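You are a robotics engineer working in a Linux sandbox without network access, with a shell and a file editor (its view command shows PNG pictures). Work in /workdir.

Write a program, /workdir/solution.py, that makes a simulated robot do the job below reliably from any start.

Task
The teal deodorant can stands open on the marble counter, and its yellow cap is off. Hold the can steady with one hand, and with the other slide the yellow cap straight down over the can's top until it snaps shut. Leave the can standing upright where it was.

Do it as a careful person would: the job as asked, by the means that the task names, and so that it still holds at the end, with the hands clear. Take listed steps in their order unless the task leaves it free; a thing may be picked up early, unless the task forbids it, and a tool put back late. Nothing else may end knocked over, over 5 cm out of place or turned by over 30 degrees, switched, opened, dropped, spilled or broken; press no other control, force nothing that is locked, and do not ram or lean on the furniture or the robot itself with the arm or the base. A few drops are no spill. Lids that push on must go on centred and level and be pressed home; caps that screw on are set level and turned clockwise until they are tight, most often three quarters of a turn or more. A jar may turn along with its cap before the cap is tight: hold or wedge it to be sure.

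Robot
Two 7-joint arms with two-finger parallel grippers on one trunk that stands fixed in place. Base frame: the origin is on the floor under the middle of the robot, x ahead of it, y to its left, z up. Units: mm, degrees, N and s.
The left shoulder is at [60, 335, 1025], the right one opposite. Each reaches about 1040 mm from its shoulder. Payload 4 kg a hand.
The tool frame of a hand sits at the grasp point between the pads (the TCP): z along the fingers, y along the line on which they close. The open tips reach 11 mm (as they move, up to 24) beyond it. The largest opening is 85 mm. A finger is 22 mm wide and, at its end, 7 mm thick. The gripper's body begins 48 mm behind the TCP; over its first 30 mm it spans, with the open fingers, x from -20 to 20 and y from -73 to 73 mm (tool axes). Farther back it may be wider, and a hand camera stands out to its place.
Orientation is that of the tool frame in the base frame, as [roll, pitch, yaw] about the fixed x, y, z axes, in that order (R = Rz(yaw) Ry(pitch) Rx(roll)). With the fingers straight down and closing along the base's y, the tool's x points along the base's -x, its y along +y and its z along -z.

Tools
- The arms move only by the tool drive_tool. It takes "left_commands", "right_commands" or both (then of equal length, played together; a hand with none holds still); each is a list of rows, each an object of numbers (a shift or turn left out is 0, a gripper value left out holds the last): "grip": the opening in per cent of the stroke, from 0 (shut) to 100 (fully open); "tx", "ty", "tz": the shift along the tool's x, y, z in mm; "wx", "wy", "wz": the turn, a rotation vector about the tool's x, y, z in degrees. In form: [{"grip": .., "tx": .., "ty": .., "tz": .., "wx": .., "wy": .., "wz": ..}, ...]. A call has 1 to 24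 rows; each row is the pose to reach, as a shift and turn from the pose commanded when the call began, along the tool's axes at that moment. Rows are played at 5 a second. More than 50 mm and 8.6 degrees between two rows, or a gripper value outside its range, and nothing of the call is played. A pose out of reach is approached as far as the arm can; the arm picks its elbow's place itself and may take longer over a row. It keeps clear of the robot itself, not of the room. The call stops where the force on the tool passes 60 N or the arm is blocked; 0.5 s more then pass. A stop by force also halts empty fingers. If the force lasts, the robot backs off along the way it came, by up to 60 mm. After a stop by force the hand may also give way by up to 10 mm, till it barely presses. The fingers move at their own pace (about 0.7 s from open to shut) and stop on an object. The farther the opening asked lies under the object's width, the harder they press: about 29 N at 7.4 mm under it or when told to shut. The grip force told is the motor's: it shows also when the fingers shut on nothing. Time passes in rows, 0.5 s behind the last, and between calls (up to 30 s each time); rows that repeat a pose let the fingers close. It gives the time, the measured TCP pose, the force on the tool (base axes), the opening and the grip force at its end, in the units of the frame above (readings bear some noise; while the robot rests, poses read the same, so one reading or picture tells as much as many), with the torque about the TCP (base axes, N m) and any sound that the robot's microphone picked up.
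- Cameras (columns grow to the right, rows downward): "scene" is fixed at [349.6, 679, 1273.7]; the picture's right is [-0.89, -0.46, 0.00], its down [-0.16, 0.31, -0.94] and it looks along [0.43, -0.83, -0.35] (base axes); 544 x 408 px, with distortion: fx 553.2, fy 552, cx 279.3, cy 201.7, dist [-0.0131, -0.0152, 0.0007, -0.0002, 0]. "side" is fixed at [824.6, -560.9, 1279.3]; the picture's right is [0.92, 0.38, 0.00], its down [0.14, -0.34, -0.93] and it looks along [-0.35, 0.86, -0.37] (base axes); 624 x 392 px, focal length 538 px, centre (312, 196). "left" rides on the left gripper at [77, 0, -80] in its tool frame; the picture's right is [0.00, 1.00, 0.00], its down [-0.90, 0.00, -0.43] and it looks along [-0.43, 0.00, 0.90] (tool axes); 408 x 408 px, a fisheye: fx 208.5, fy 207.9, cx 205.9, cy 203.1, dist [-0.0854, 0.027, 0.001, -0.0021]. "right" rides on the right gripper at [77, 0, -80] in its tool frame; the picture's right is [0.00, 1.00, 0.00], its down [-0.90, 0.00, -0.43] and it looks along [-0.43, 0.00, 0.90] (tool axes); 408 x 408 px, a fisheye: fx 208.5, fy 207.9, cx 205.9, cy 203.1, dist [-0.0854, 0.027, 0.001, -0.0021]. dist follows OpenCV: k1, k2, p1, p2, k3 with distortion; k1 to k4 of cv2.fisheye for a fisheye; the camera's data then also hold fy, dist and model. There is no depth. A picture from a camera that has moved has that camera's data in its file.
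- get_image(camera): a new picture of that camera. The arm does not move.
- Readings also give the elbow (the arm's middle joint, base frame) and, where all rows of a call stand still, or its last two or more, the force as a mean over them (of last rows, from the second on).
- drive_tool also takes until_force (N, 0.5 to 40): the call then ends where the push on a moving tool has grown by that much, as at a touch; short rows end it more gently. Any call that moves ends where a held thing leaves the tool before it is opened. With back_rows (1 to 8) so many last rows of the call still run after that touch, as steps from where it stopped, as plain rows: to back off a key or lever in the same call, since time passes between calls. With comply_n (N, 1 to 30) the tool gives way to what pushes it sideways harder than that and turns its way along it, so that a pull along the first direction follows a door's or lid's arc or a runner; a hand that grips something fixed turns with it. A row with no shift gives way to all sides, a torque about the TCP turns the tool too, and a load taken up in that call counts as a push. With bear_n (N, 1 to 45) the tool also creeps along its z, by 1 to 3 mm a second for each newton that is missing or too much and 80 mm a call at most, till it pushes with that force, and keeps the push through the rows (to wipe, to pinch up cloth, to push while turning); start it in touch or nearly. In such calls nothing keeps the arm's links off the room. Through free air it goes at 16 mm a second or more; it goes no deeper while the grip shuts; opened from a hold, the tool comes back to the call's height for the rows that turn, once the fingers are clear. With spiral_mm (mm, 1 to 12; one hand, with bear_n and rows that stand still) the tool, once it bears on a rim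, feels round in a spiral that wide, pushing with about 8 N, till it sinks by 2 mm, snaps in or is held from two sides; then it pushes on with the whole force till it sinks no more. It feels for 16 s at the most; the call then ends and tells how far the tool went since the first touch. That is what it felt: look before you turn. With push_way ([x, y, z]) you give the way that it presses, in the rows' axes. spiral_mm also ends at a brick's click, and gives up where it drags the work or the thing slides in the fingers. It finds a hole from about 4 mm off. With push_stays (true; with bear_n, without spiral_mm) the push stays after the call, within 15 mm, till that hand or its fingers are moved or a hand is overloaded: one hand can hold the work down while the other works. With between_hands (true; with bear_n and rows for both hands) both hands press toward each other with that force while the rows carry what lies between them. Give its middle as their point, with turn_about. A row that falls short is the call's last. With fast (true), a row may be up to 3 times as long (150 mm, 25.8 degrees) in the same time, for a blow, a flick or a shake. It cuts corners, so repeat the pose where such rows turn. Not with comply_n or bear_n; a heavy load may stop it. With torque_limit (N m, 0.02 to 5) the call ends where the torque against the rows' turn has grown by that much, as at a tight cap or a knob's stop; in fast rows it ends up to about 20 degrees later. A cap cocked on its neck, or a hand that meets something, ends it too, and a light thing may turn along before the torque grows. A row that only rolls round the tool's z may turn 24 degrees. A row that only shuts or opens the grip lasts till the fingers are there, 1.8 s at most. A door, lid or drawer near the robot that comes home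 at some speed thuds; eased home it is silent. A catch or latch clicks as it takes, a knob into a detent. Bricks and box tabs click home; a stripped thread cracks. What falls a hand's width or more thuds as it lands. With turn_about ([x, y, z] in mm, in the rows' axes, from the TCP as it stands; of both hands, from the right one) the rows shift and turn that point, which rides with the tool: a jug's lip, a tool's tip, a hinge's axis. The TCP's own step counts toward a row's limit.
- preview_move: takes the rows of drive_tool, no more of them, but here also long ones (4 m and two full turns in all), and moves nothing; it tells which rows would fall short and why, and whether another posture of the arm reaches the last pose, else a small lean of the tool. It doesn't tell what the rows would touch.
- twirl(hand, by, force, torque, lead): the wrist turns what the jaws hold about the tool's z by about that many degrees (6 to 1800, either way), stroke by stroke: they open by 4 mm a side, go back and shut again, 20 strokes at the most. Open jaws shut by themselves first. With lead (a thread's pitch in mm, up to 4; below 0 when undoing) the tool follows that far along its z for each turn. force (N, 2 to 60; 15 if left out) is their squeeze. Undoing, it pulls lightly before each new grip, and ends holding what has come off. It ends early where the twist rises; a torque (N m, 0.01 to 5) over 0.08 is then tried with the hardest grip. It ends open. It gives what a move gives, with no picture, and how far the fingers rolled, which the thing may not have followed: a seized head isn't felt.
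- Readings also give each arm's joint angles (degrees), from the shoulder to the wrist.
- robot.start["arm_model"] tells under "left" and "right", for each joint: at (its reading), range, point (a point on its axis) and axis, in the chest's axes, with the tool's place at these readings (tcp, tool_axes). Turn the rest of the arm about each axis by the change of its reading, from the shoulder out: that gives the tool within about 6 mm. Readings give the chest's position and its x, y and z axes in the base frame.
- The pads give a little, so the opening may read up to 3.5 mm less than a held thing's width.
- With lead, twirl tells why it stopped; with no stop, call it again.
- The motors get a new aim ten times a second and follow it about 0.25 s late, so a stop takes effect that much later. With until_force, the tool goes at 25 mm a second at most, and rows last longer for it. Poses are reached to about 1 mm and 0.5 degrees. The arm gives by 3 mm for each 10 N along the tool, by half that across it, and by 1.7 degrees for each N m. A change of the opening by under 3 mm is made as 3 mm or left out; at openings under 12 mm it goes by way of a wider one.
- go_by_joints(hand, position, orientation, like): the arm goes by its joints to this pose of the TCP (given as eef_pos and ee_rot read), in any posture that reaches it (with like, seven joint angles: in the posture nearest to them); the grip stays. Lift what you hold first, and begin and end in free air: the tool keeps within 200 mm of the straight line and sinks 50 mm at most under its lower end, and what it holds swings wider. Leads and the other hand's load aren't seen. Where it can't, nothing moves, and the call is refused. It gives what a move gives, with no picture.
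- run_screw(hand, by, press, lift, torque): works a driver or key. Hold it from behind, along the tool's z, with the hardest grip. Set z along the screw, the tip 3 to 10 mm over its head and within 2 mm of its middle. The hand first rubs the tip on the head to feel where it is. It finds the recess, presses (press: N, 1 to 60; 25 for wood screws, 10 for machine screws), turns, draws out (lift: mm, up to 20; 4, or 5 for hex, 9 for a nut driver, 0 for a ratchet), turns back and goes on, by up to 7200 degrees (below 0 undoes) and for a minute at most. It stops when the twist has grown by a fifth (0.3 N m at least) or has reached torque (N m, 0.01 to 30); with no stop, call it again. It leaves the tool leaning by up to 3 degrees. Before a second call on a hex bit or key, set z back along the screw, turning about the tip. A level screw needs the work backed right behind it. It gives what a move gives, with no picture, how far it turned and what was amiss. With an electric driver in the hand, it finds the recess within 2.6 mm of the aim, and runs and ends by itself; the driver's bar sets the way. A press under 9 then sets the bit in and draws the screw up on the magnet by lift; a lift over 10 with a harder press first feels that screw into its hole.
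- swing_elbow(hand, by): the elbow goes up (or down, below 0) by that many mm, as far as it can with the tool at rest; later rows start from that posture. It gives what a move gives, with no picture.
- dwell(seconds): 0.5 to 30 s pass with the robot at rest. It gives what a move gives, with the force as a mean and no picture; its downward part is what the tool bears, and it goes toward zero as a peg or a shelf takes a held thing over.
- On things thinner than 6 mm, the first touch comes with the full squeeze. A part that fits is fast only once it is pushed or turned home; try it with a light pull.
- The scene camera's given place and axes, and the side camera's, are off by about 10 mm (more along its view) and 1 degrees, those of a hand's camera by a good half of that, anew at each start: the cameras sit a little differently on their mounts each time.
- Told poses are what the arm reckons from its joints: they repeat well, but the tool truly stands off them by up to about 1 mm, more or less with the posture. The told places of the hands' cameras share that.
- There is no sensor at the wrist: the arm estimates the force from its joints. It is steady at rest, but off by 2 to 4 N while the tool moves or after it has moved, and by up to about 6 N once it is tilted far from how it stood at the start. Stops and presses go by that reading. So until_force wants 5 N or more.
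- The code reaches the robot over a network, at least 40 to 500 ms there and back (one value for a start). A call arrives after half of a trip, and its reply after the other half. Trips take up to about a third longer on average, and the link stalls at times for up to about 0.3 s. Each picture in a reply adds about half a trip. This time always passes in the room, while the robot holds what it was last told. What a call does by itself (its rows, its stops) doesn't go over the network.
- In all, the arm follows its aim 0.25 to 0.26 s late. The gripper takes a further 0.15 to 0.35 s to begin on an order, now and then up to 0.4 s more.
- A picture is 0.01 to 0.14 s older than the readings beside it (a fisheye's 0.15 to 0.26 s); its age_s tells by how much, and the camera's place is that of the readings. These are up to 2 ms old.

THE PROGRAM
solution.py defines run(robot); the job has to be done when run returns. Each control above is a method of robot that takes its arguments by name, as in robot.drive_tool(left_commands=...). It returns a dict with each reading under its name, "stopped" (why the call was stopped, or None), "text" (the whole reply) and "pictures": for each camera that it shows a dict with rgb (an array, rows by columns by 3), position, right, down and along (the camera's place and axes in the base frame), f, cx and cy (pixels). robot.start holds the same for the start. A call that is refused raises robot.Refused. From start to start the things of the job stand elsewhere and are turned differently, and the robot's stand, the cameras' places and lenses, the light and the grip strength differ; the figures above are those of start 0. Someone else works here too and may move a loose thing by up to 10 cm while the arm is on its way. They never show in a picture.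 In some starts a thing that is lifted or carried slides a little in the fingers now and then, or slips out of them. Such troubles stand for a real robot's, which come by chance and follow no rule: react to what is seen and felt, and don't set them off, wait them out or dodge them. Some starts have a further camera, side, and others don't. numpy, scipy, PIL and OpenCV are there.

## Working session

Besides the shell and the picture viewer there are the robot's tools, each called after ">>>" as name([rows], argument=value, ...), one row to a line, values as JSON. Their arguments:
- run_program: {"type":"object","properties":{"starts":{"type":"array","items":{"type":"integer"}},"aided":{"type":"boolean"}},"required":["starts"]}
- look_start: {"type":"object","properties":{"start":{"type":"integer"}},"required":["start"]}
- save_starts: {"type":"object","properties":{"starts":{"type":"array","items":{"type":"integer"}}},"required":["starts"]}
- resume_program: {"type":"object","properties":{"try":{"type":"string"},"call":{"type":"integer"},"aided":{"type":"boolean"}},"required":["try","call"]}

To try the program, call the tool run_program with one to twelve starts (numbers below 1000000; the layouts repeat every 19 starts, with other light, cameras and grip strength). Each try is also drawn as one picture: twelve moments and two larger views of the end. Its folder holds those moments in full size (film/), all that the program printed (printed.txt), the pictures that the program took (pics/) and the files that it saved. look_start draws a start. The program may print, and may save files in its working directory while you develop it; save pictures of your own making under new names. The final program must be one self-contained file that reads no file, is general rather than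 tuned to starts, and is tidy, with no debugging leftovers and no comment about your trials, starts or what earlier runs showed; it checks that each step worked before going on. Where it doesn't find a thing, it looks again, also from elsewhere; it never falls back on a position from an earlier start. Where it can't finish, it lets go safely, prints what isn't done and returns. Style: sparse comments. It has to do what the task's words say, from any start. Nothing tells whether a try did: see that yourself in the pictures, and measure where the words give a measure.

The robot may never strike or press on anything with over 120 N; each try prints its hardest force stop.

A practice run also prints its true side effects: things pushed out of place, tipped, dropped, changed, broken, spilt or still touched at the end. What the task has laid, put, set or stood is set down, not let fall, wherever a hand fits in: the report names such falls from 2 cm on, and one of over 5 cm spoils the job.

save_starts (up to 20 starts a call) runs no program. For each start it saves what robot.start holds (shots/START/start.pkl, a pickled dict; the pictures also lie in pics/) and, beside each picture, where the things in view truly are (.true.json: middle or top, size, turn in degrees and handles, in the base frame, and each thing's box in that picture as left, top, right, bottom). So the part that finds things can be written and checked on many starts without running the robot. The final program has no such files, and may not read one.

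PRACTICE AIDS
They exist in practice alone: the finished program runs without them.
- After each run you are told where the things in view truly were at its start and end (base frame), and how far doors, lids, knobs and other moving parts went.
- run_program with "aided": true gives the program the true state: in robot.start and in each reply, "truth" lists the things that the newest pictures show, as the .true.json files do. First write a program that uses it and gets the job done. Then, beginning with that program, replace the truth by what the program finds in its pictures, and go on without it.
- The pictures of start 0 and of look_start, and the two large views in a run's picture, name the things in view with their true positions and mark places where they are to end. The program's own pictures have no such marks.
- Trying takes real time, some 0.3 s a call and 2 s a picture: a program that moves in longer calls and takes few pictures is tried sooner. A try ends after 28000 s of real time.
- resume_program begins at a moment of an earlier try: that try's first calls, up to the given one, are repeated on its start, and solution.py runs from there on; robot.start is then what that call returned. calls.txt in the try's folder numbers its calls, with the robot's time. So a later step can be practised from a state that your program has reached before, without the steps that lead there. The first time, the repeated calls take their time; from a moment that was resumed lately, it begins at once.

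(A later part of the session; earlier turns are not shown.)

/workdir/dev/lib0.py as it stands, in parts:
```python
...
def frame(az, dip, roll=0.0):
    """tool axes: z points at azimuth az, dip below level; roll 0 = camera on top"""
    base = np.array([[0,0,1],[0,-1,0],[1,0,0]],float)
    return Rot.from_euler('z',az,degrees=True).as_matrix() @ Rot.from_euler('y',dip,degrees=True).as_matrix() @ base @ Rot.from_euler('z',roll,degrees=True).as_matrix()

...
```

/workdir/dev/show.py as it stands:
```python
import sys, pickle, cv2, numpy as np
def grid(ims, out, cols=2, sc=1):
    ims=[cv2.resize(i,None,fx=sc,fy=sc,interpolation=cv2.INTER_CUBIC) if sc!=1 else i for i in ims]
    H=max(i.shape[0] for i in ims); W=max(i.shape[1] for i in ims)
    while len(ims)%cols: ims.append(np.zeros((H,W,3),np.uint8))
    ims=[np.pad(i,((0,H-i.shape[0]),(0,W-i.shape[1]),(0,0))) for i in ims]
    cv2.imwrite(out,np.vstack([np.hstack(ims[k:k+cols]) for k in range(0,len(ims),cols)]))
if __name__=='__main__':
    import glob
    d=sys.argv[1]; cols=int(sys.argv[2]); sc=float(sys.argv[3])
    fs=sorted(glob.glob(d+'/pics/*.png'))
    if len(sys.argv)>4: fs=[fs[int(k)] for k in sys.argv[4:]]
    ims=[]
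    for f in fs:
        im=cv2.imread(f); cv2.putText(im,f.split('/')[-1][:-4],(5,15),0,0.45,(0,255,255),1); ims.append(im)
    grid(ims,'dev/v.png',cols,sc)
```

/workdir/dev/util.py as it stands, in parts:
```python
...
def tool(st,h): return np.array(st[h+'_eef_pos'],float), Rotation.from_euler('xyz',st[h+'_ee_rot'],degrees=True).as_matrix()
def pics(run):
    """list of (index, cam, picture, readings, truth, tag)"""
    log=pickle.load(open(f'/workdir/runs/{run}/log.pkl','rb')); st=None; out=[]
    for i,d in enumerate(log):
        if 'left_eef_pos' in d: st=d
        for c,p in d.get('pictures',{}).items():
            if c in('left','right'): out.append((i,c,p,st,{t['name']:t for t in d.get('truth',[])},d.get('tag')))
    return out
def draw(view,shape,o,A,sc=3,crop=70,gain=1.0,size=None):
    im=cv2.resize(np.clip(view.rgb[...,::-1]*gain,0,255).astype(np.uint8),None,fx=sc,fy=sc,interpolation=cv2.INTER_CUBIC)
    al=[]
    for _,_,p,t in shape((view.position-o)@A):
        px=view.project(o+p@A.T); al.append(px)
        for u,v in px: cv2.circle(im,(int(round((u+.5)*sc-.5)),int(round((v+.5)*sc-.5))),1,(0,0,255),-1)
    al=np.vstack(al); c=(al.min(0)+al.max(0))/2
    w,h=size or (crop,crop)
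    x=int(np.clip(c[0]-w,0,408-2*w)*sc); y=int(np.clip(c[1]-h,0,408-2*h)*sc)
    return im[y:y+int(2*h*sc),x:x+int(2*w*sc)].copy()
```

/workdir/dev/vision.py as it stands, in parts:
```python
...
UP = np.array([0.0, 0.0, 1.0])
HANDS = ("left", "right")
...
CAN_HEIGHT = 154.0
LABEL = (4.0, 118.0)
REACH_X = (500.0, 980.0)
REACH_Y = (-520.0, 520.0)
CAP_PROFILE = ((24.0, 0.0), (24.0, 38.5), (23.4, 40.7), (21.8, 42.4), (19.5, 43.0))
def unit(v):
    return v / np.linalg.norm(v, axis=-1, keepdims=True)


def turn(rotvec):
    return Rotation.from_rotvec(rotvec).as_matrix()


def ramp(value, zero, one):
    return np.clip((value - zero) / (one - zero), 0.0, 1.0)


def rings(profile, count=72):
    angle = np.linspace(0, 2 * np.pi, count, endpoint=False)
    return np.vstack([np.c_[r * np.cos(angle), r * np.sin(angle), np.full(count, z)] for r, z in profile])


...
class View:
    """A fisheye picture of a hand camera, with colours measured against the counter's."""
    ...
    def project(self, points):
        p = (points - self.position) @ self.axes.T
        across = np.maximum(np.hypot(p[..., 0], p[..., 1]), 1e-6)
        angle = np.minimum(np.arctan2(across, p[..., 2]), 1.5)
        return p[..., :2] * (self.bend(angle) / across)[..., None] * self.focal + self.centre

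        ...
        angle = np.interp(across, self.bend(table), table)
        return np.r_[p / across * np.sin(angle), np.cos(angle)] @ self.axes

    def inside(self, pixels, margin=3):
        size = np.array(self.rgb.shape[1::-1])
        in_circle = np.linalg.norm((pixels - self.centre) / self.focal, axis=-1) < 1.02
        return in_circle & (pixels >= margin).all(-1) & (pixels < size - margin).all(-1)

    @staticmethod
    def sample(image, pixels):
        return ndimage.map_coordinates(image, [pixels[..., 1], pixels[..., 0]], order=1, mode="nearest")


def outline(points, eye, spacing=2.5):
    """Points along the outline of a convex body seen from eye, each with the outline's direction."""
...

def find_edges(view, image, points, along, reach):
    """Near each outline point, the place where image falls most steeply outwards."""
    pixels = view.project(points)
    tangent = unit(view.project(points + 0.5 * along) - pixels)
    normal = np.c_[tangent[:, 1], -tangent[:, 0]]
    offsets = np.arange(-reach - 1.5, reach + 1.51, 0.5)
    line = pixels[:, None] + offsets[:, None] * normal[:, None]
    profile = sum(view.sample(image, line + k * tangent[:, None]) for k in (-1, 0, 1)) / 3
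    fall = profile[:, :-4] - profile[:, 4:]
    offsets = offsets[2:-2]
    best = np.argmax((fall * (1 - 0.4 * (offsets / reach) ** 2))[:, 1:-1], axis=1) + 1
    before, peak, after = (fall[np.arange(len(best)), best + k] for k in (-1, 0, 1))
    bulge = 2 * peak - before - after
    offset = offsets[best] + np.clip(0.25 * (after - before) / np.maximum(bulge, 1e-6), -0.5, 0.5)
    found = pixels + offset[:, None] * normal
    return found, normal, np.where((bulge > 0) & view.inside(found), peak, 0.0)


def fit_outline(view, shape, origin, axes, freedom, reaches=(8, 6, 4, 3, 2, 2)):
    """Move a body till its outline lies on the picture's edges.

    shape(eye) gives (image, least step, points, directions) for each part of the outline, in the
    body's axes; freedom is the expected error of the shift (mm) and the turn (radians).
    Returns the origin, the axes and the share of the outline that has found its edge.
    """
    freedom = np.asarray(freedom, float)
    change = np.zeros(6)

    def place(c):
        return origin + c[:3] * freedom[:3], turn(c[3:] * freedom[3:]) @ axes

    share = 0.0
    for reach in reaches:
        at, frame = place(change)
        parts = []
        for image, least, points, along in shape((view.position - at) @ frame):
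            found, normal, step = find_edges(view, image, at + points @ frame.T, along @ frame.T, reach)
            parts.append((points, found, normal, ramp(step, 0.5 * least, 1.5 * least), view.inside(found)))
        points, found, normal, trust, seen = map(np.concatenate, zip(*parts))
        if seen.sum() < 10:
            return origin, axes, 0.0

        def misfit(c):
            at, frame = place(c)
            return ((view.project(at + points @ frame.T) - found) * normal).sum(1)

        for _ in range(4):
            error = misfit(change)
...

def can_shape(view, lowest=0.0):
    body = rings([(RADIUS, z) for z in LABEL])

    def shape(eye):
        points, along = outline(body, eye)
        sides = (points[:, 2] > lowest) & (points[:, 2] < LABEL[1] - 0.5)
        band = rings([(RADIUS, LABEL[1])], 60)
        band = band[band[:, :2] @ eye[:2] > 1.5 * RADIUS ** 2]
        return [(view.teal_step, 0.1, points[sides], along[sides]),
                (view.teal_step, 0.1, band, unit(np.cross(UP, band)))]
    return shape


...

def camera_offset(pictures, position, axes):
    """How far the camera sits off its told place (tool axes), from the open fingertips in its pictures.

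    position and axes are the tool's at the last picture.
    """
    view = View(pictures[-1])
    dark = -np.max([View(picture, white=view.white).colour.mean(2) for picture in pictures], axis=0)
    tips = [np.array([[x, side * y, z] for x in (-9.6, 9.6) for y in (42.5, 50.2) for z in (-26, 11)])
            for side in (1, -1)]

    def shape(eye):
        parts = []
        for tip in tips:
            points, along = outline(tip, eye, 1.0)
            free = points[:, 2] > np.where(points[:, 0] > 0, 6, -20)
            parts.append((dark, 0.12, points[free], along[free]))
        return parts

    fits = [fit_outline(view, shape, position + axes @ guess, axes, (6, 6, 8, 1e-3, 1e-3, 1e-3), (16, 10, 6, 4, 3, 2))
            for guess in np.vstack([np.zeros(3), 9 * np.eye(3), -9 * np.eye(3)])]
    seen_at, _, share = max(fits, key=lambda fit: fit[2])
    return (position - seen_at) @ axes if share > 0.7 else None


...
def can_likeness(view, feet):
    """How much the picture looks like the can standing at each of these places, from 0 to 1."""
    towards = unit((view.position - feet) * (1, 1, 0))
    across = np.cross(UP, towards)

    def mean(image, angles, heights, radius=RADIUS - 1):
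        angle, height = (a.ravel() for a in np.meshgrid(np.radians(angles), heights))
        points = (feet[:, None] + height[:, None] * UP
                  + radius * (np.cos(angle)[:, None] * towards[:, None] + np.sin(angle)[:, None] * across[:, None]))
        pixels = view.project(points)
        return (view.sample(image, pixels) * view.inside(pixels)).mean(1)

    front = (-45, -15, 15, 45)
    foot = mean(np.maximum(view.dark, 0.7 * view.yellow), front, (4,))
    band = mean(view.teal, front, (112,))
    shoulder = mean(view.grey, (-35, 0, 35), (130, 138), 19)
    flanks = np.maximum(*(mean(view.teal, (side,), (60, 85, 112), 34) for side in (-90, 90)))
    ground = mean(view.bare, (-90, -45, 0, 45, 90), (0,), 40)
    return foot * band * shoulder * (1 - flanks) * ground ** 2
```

View /workdir/dev/v.png

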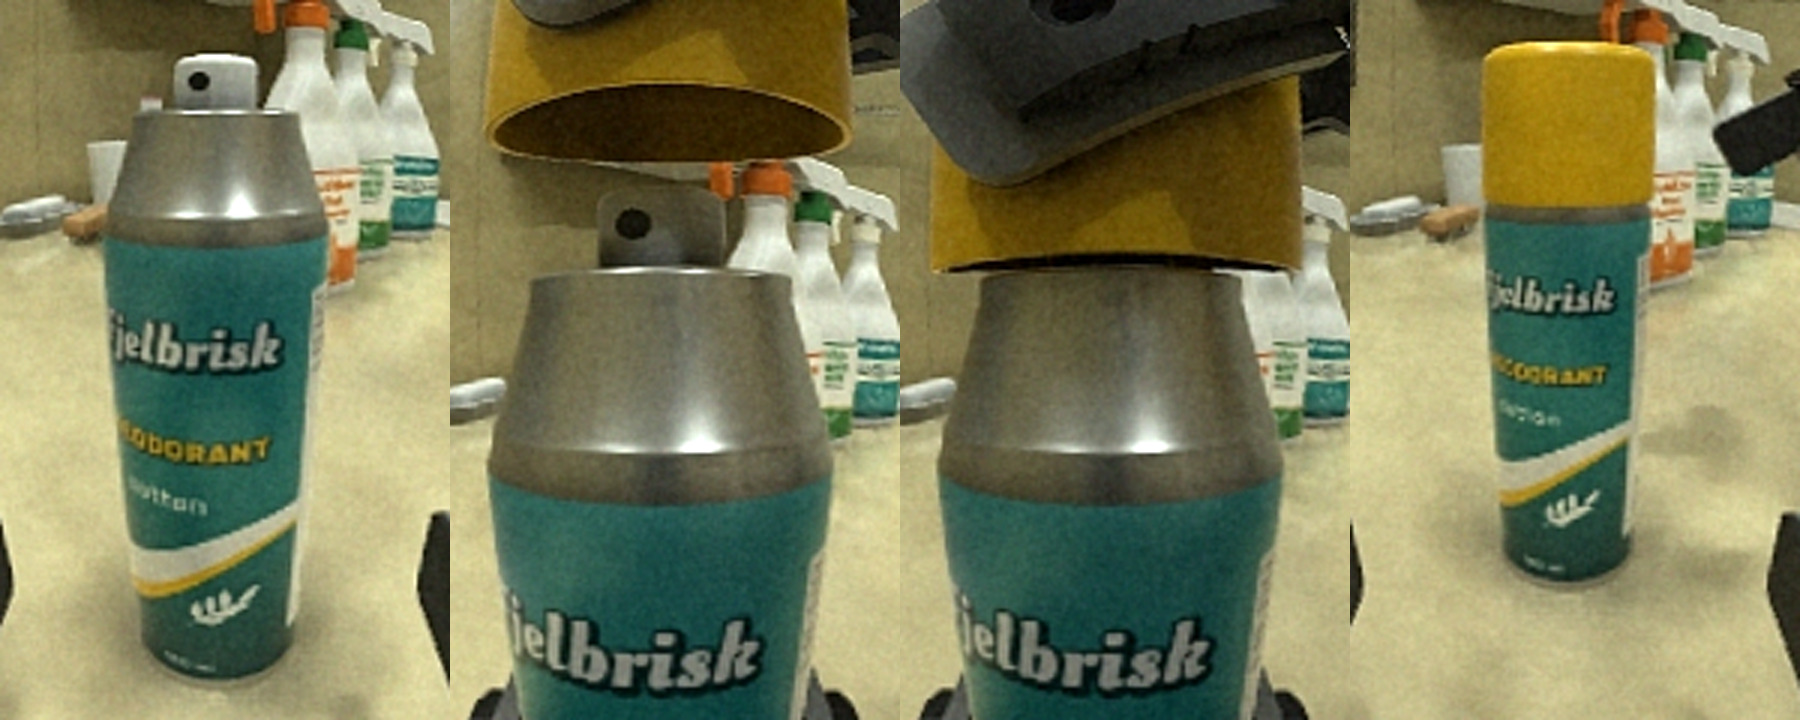

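```bash
cd /workdir/dev; python3 - <<'E'
s=open('vision.py').read()
a=s.index("def find_edges"); b=s.index("def fit_outline")
s=s[:a]+'''def find_edges(view, inner, points, along, reach):
    """Near each outline point, the steepest change of colour that has the map inner on its inside."""
    pixels = view.project(points)
    tangent = unit(view.project(points + 0.5 * along) - pixels)
    normal = np.c_[tangent[:, 1], -tangent[:, 0]]
    offsets = np.arange(-reach - 2.5, reach + 2.51, 0.5)
    line = pixels[:, None] + offsets[:, None] * normal[:, None]
    colour = sum(view.sample(view.colour, line + k * tangent[:, None]) for k in (-1, 0, 1)) / 3
    step = np.linalg.norm(colour[:, 3:-7] - colour[:, 7:-3], axis=2)
    kind = view.sample(inner, line)
    fitting = ramp(kind[:, :-10] - kind[:, 10:], -0.15, 0.35)
    offsets = offsets[5:-5]
    before, peak, after = step[:, :-2], step[:, 1:-1], step[:, 2:]
    score = np.where((peak >= before) & (peak > after), peak * fitting[:, 1:-1], 0.0)
    best = np.argmax(np.sqrt(score) * (1 - 0.4 * (offsets[1:-1] / reach) ** 2), axis=1)
    before, peak, after, score = (a[np.arange(len(best)), best] for a in (before, peak, after, score))
    offset = offsets[best + 1] + np.clip(0.25 * (after - before) / np.maximum(2 * peak - before - after, 1e-6), -0.5, 0.5)
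    found = pixels + offset[:, None] * normal
    return found, normal, ramp(score, 0.03, 0.14) * view.inside(found)


'''+s[b:]
s=s.replace('''        for image, least, points, along in shape((view.position - at) @ frame):
            found, normal, step = find_edges(view, image, at + points @ frame.T, along @ frame.T, reach)
            parts.append((points, found, normal, ramp(step, 0.5 * least, 1.5 * least), view.inside(found)))
        points, found, normal, trust, seen = map(np.concatenate, zip(*parts))
''','''        for inner, points, along in shape((view.position - at) @ frame):
            parts.append((points, *find_edges(view, inner, at + points @ frame.T, along @ frame.T, reach)))
        points, found, normal, trust = map(np.concatenate, zip(*parts))
        seen = view.inside(found)
''')
s=s.replace("shape(eye) gives (image, least step, points, directions)","shape(eye) gives (inner map, points, directions)")
s=s.replace('''    @staticmethod
    def sample(image, pixels):
        return ndimage.map_coordinates(image, [pixels[..., 1], pixels[..., 0]], order=1, mode="nearest")
''','''    @staticmethod
    def sample(image, pixels):
        if image.ndim == 3:
            return np.stack([View.sample(image[..., k], pixels) for k in range(3)], axis=-1)
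        return ndimage.map_coordinates(image, [pixels[..., 1], pixels[..., 0]], order=1, mode="nearest")
''')
a=s.index("def can_shape"); b=s.index("def camera_offset")
s=s[:a]+'''def near_arc(eye, radius, height):
    points = rings([(radius, height)], 60)
    points = points[points[:, :2] @ eye[:2] > 1.5 * radius ** 2]
    return points, unit(np.cross(UP, points))


def can_shape(view, lowest=-np.inf, highest=np.inf):
    body = rings(CAN_PROFILE)

    def shape(eye):
        points, along = outline(body, eye)
        keep = (points[:, 2] > lowest) & (points[:, 2] < highest)
        return [(view.dark, points[keep], along[keep]), (view.teal, *near_arc(eye, CAN_RADIUS, LABEL_TOP))]
    return shape


def cap_shape(view, lowest=-np.inf, highest=np.inf):
    body = rings(CAP_PROFILE)

    def shape(eye):
        points, along = outline(body, eye, 2.0)
        keep = (points[:, 2] > lowest) & (points[:, 2] < highest)
        return [(view.yellow, points[keep], along[keep])]
    return shape


'''+s[b:]
s=s.replace('''    dark = -np.max([View(picture, white=view.white).colour.mean(2) for picture in pictures], axis=0)
''','''    light = np.max([View(picture, white=view.white).colour.mean(2) for picture in pictures], axis=0)
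    view.colour = np.dstack([light] * 3) / 3
''').replace("parts.append((dark, 0.12, points[free], along[free]))","parts.append((ramp(light, 0.7, 0.2), points[free], along[free]))")
s=s.replace("LABEL = (4.0, 118.0)\n","LABEL_TOP = 117.5\nCAN_RADIUS = 23.0\nCAN_PROFILE = ((23.0, 2.0), (23.0, 122.0), (17.0, 143.0))\n")
s=s.replace("front, (4,))","front, (7,))").replace("front, (112,))","front, (111,))")
open('vision.py','w').write(s)
u=open('util.py').read().replace("for _,_,p,t in shape","for _,p,t in shape"); open('util.py','w').write(u)
E
cat > ba.py <<'E'
from util import *; from vision import *
import vision, copy
from scipy.optimize import least_squares
np.set_printoptions(precision=2,suppress=True,linewidth=200)
P=pics('003_start0')+pics('002_start0')+pics('004_start0')[:2]; s0=pickle.load(open('/workdir/shots/0/start.pkl','rb'))
W={h:View(s0['pictures'][h]).white for h in HANDS}
obs=[]
for i,h,p,st,T,tag in P:
    v=View(p,0,W[h]); R=tool(st,h)[1]
    can=np.r_[733.2,214,800.]; cap=np.array(T['lid']['centre'])-[0,0,21.5]
    if cap[2]<801: cap[2]=800
    if h=='left' and tag in('pre','pre2','at','held','') or h=='right' and tag in ('',): obs.append((h,v,R,'can',can))
    if cap[2]==800 and tag!='held' or tag=='end' or (h=='left' and tag=='over'): obs.append((h,v,R,'cap',cap))
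# x: mountL(6) mountR(6) canR z0 lab z1 r2 z2 capR capH
x=np.r_[-4.3,2.4,-6.8,0,0,0, .9,5.6,-7.7,0,0,0, 23,2,117.5,122,17,143,24,43]
def cam(o,x):
    h,v,R=o[:3]; m=x[:6] if h=='left' else x[6:12]
    w=copy.copy(v); w.position=v.position+R@m[:3]; w.axes=v.axes@turn(R@np.radians(m[3:])).T; return w
def scale(kind,p,x):
    if kind=='can':
        k=np.interp(p[:,2],[2,122,143],[x[12]/23,x[12]/23,x[16]/17])
        return np.c_[p[:,:2]*k[:,None],np.interp(p[:,2],[2,117.5,122,143],[x[13],x[14],x[15],x[17]])]
    return np.c_[p[:,:2]*x[18]/24,p[:,2]*x[19]/43]
for reach in (6,4,3,2,2):
    D=[]
    for o in obs:
        w=cam(o,x); sh=(can_shape if o[3]=='can' else cap_shape)(w)
        for im,p,a in sh(w.position-o[4]):
            f,n,s=find_edges(w,im,o[4]+scale(o[3],p,x),a,reach); k=s>.3
            if k.sum(): D.append((o,p[k],f[k],n[k]))
    def res(x): return np.concatenate([((cam(o,x).project(o[4]+scale(o[3],p,x))-f)*n).sum(1) for o,p,f,n in D])
    r=least_squares(res,x,loss='cauchy',f_scale=reach*.25); x=r.x
    print(x,np.median(np.abs(r.fun)))
ims=[]
for o in obs:
    w=cam(o,x); sh=(can_shape if o[3]=='can' else cap_shape)(w)
    s2=lambda e:[(a,scale(o[3],p,x),t) for a,p,t in sh(e)]
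    if np.linalg.norm(w.position-o[4])<260: ims.append(draw(w,s2,o[4],np.eye(3),2.5,size=(65,95),gain=1.3))
grid(ims[:10],'v.png',5)
for h in HANDS:
    pp=[p for p in P if p[1]==h]
    print(camera_offset([s0['pictures'][h],pp[0][2]],*tool(pp[0][3],h)))
E
python3 ba.py
```

```text
[ -4.88   1.98  -8.11  -0.29   0.23  -0.46  -0.26   6.75  -7.92  -0.27  -0.03   0.06  22.03   2.38 117.62 121.36  15.89 141.47  22.82  42.67] 0.3221659511152384
[ -4.91   1.94  -8.59  -0.26   0.22  -0.53  -0.2    6.86  -8.15  -0.26  -0.02   0.07  22.15   2.14 117.52 120.44  15.77 141.46  22.81  42.89] 0.30148730678261837
[ -4.96   2.    -8.81  -0.24   0.23  -0.53  -0.18   6.88  -8.2   -0.26  -0.02   0.08  22.23   2.1  117.45 120.38  15.75 141.45  22.82  42.92] 0.28458347547135776
[ -4.99   2.    -9.08  -0.23   0.24  -0.48  -0.16   6.93  -8.28  -0.25  -0.02   0.08  22.45   2.21 117.46 119.58  15.68 141.48  22.85  42.87] 0.2630756158384432
[ -5.03   1.64  -8.77  -0.3    0.28  -0.38  -0.17   6.97  -8.3   -0.25  -0.02   0.1   22.67   2.84 117.66 118.62  15.78 141.47  22.86  42.82] 0.24766934277550545
[-4.25  2.4  -6.75]
[ 0.94  5.61 -7.69]
```

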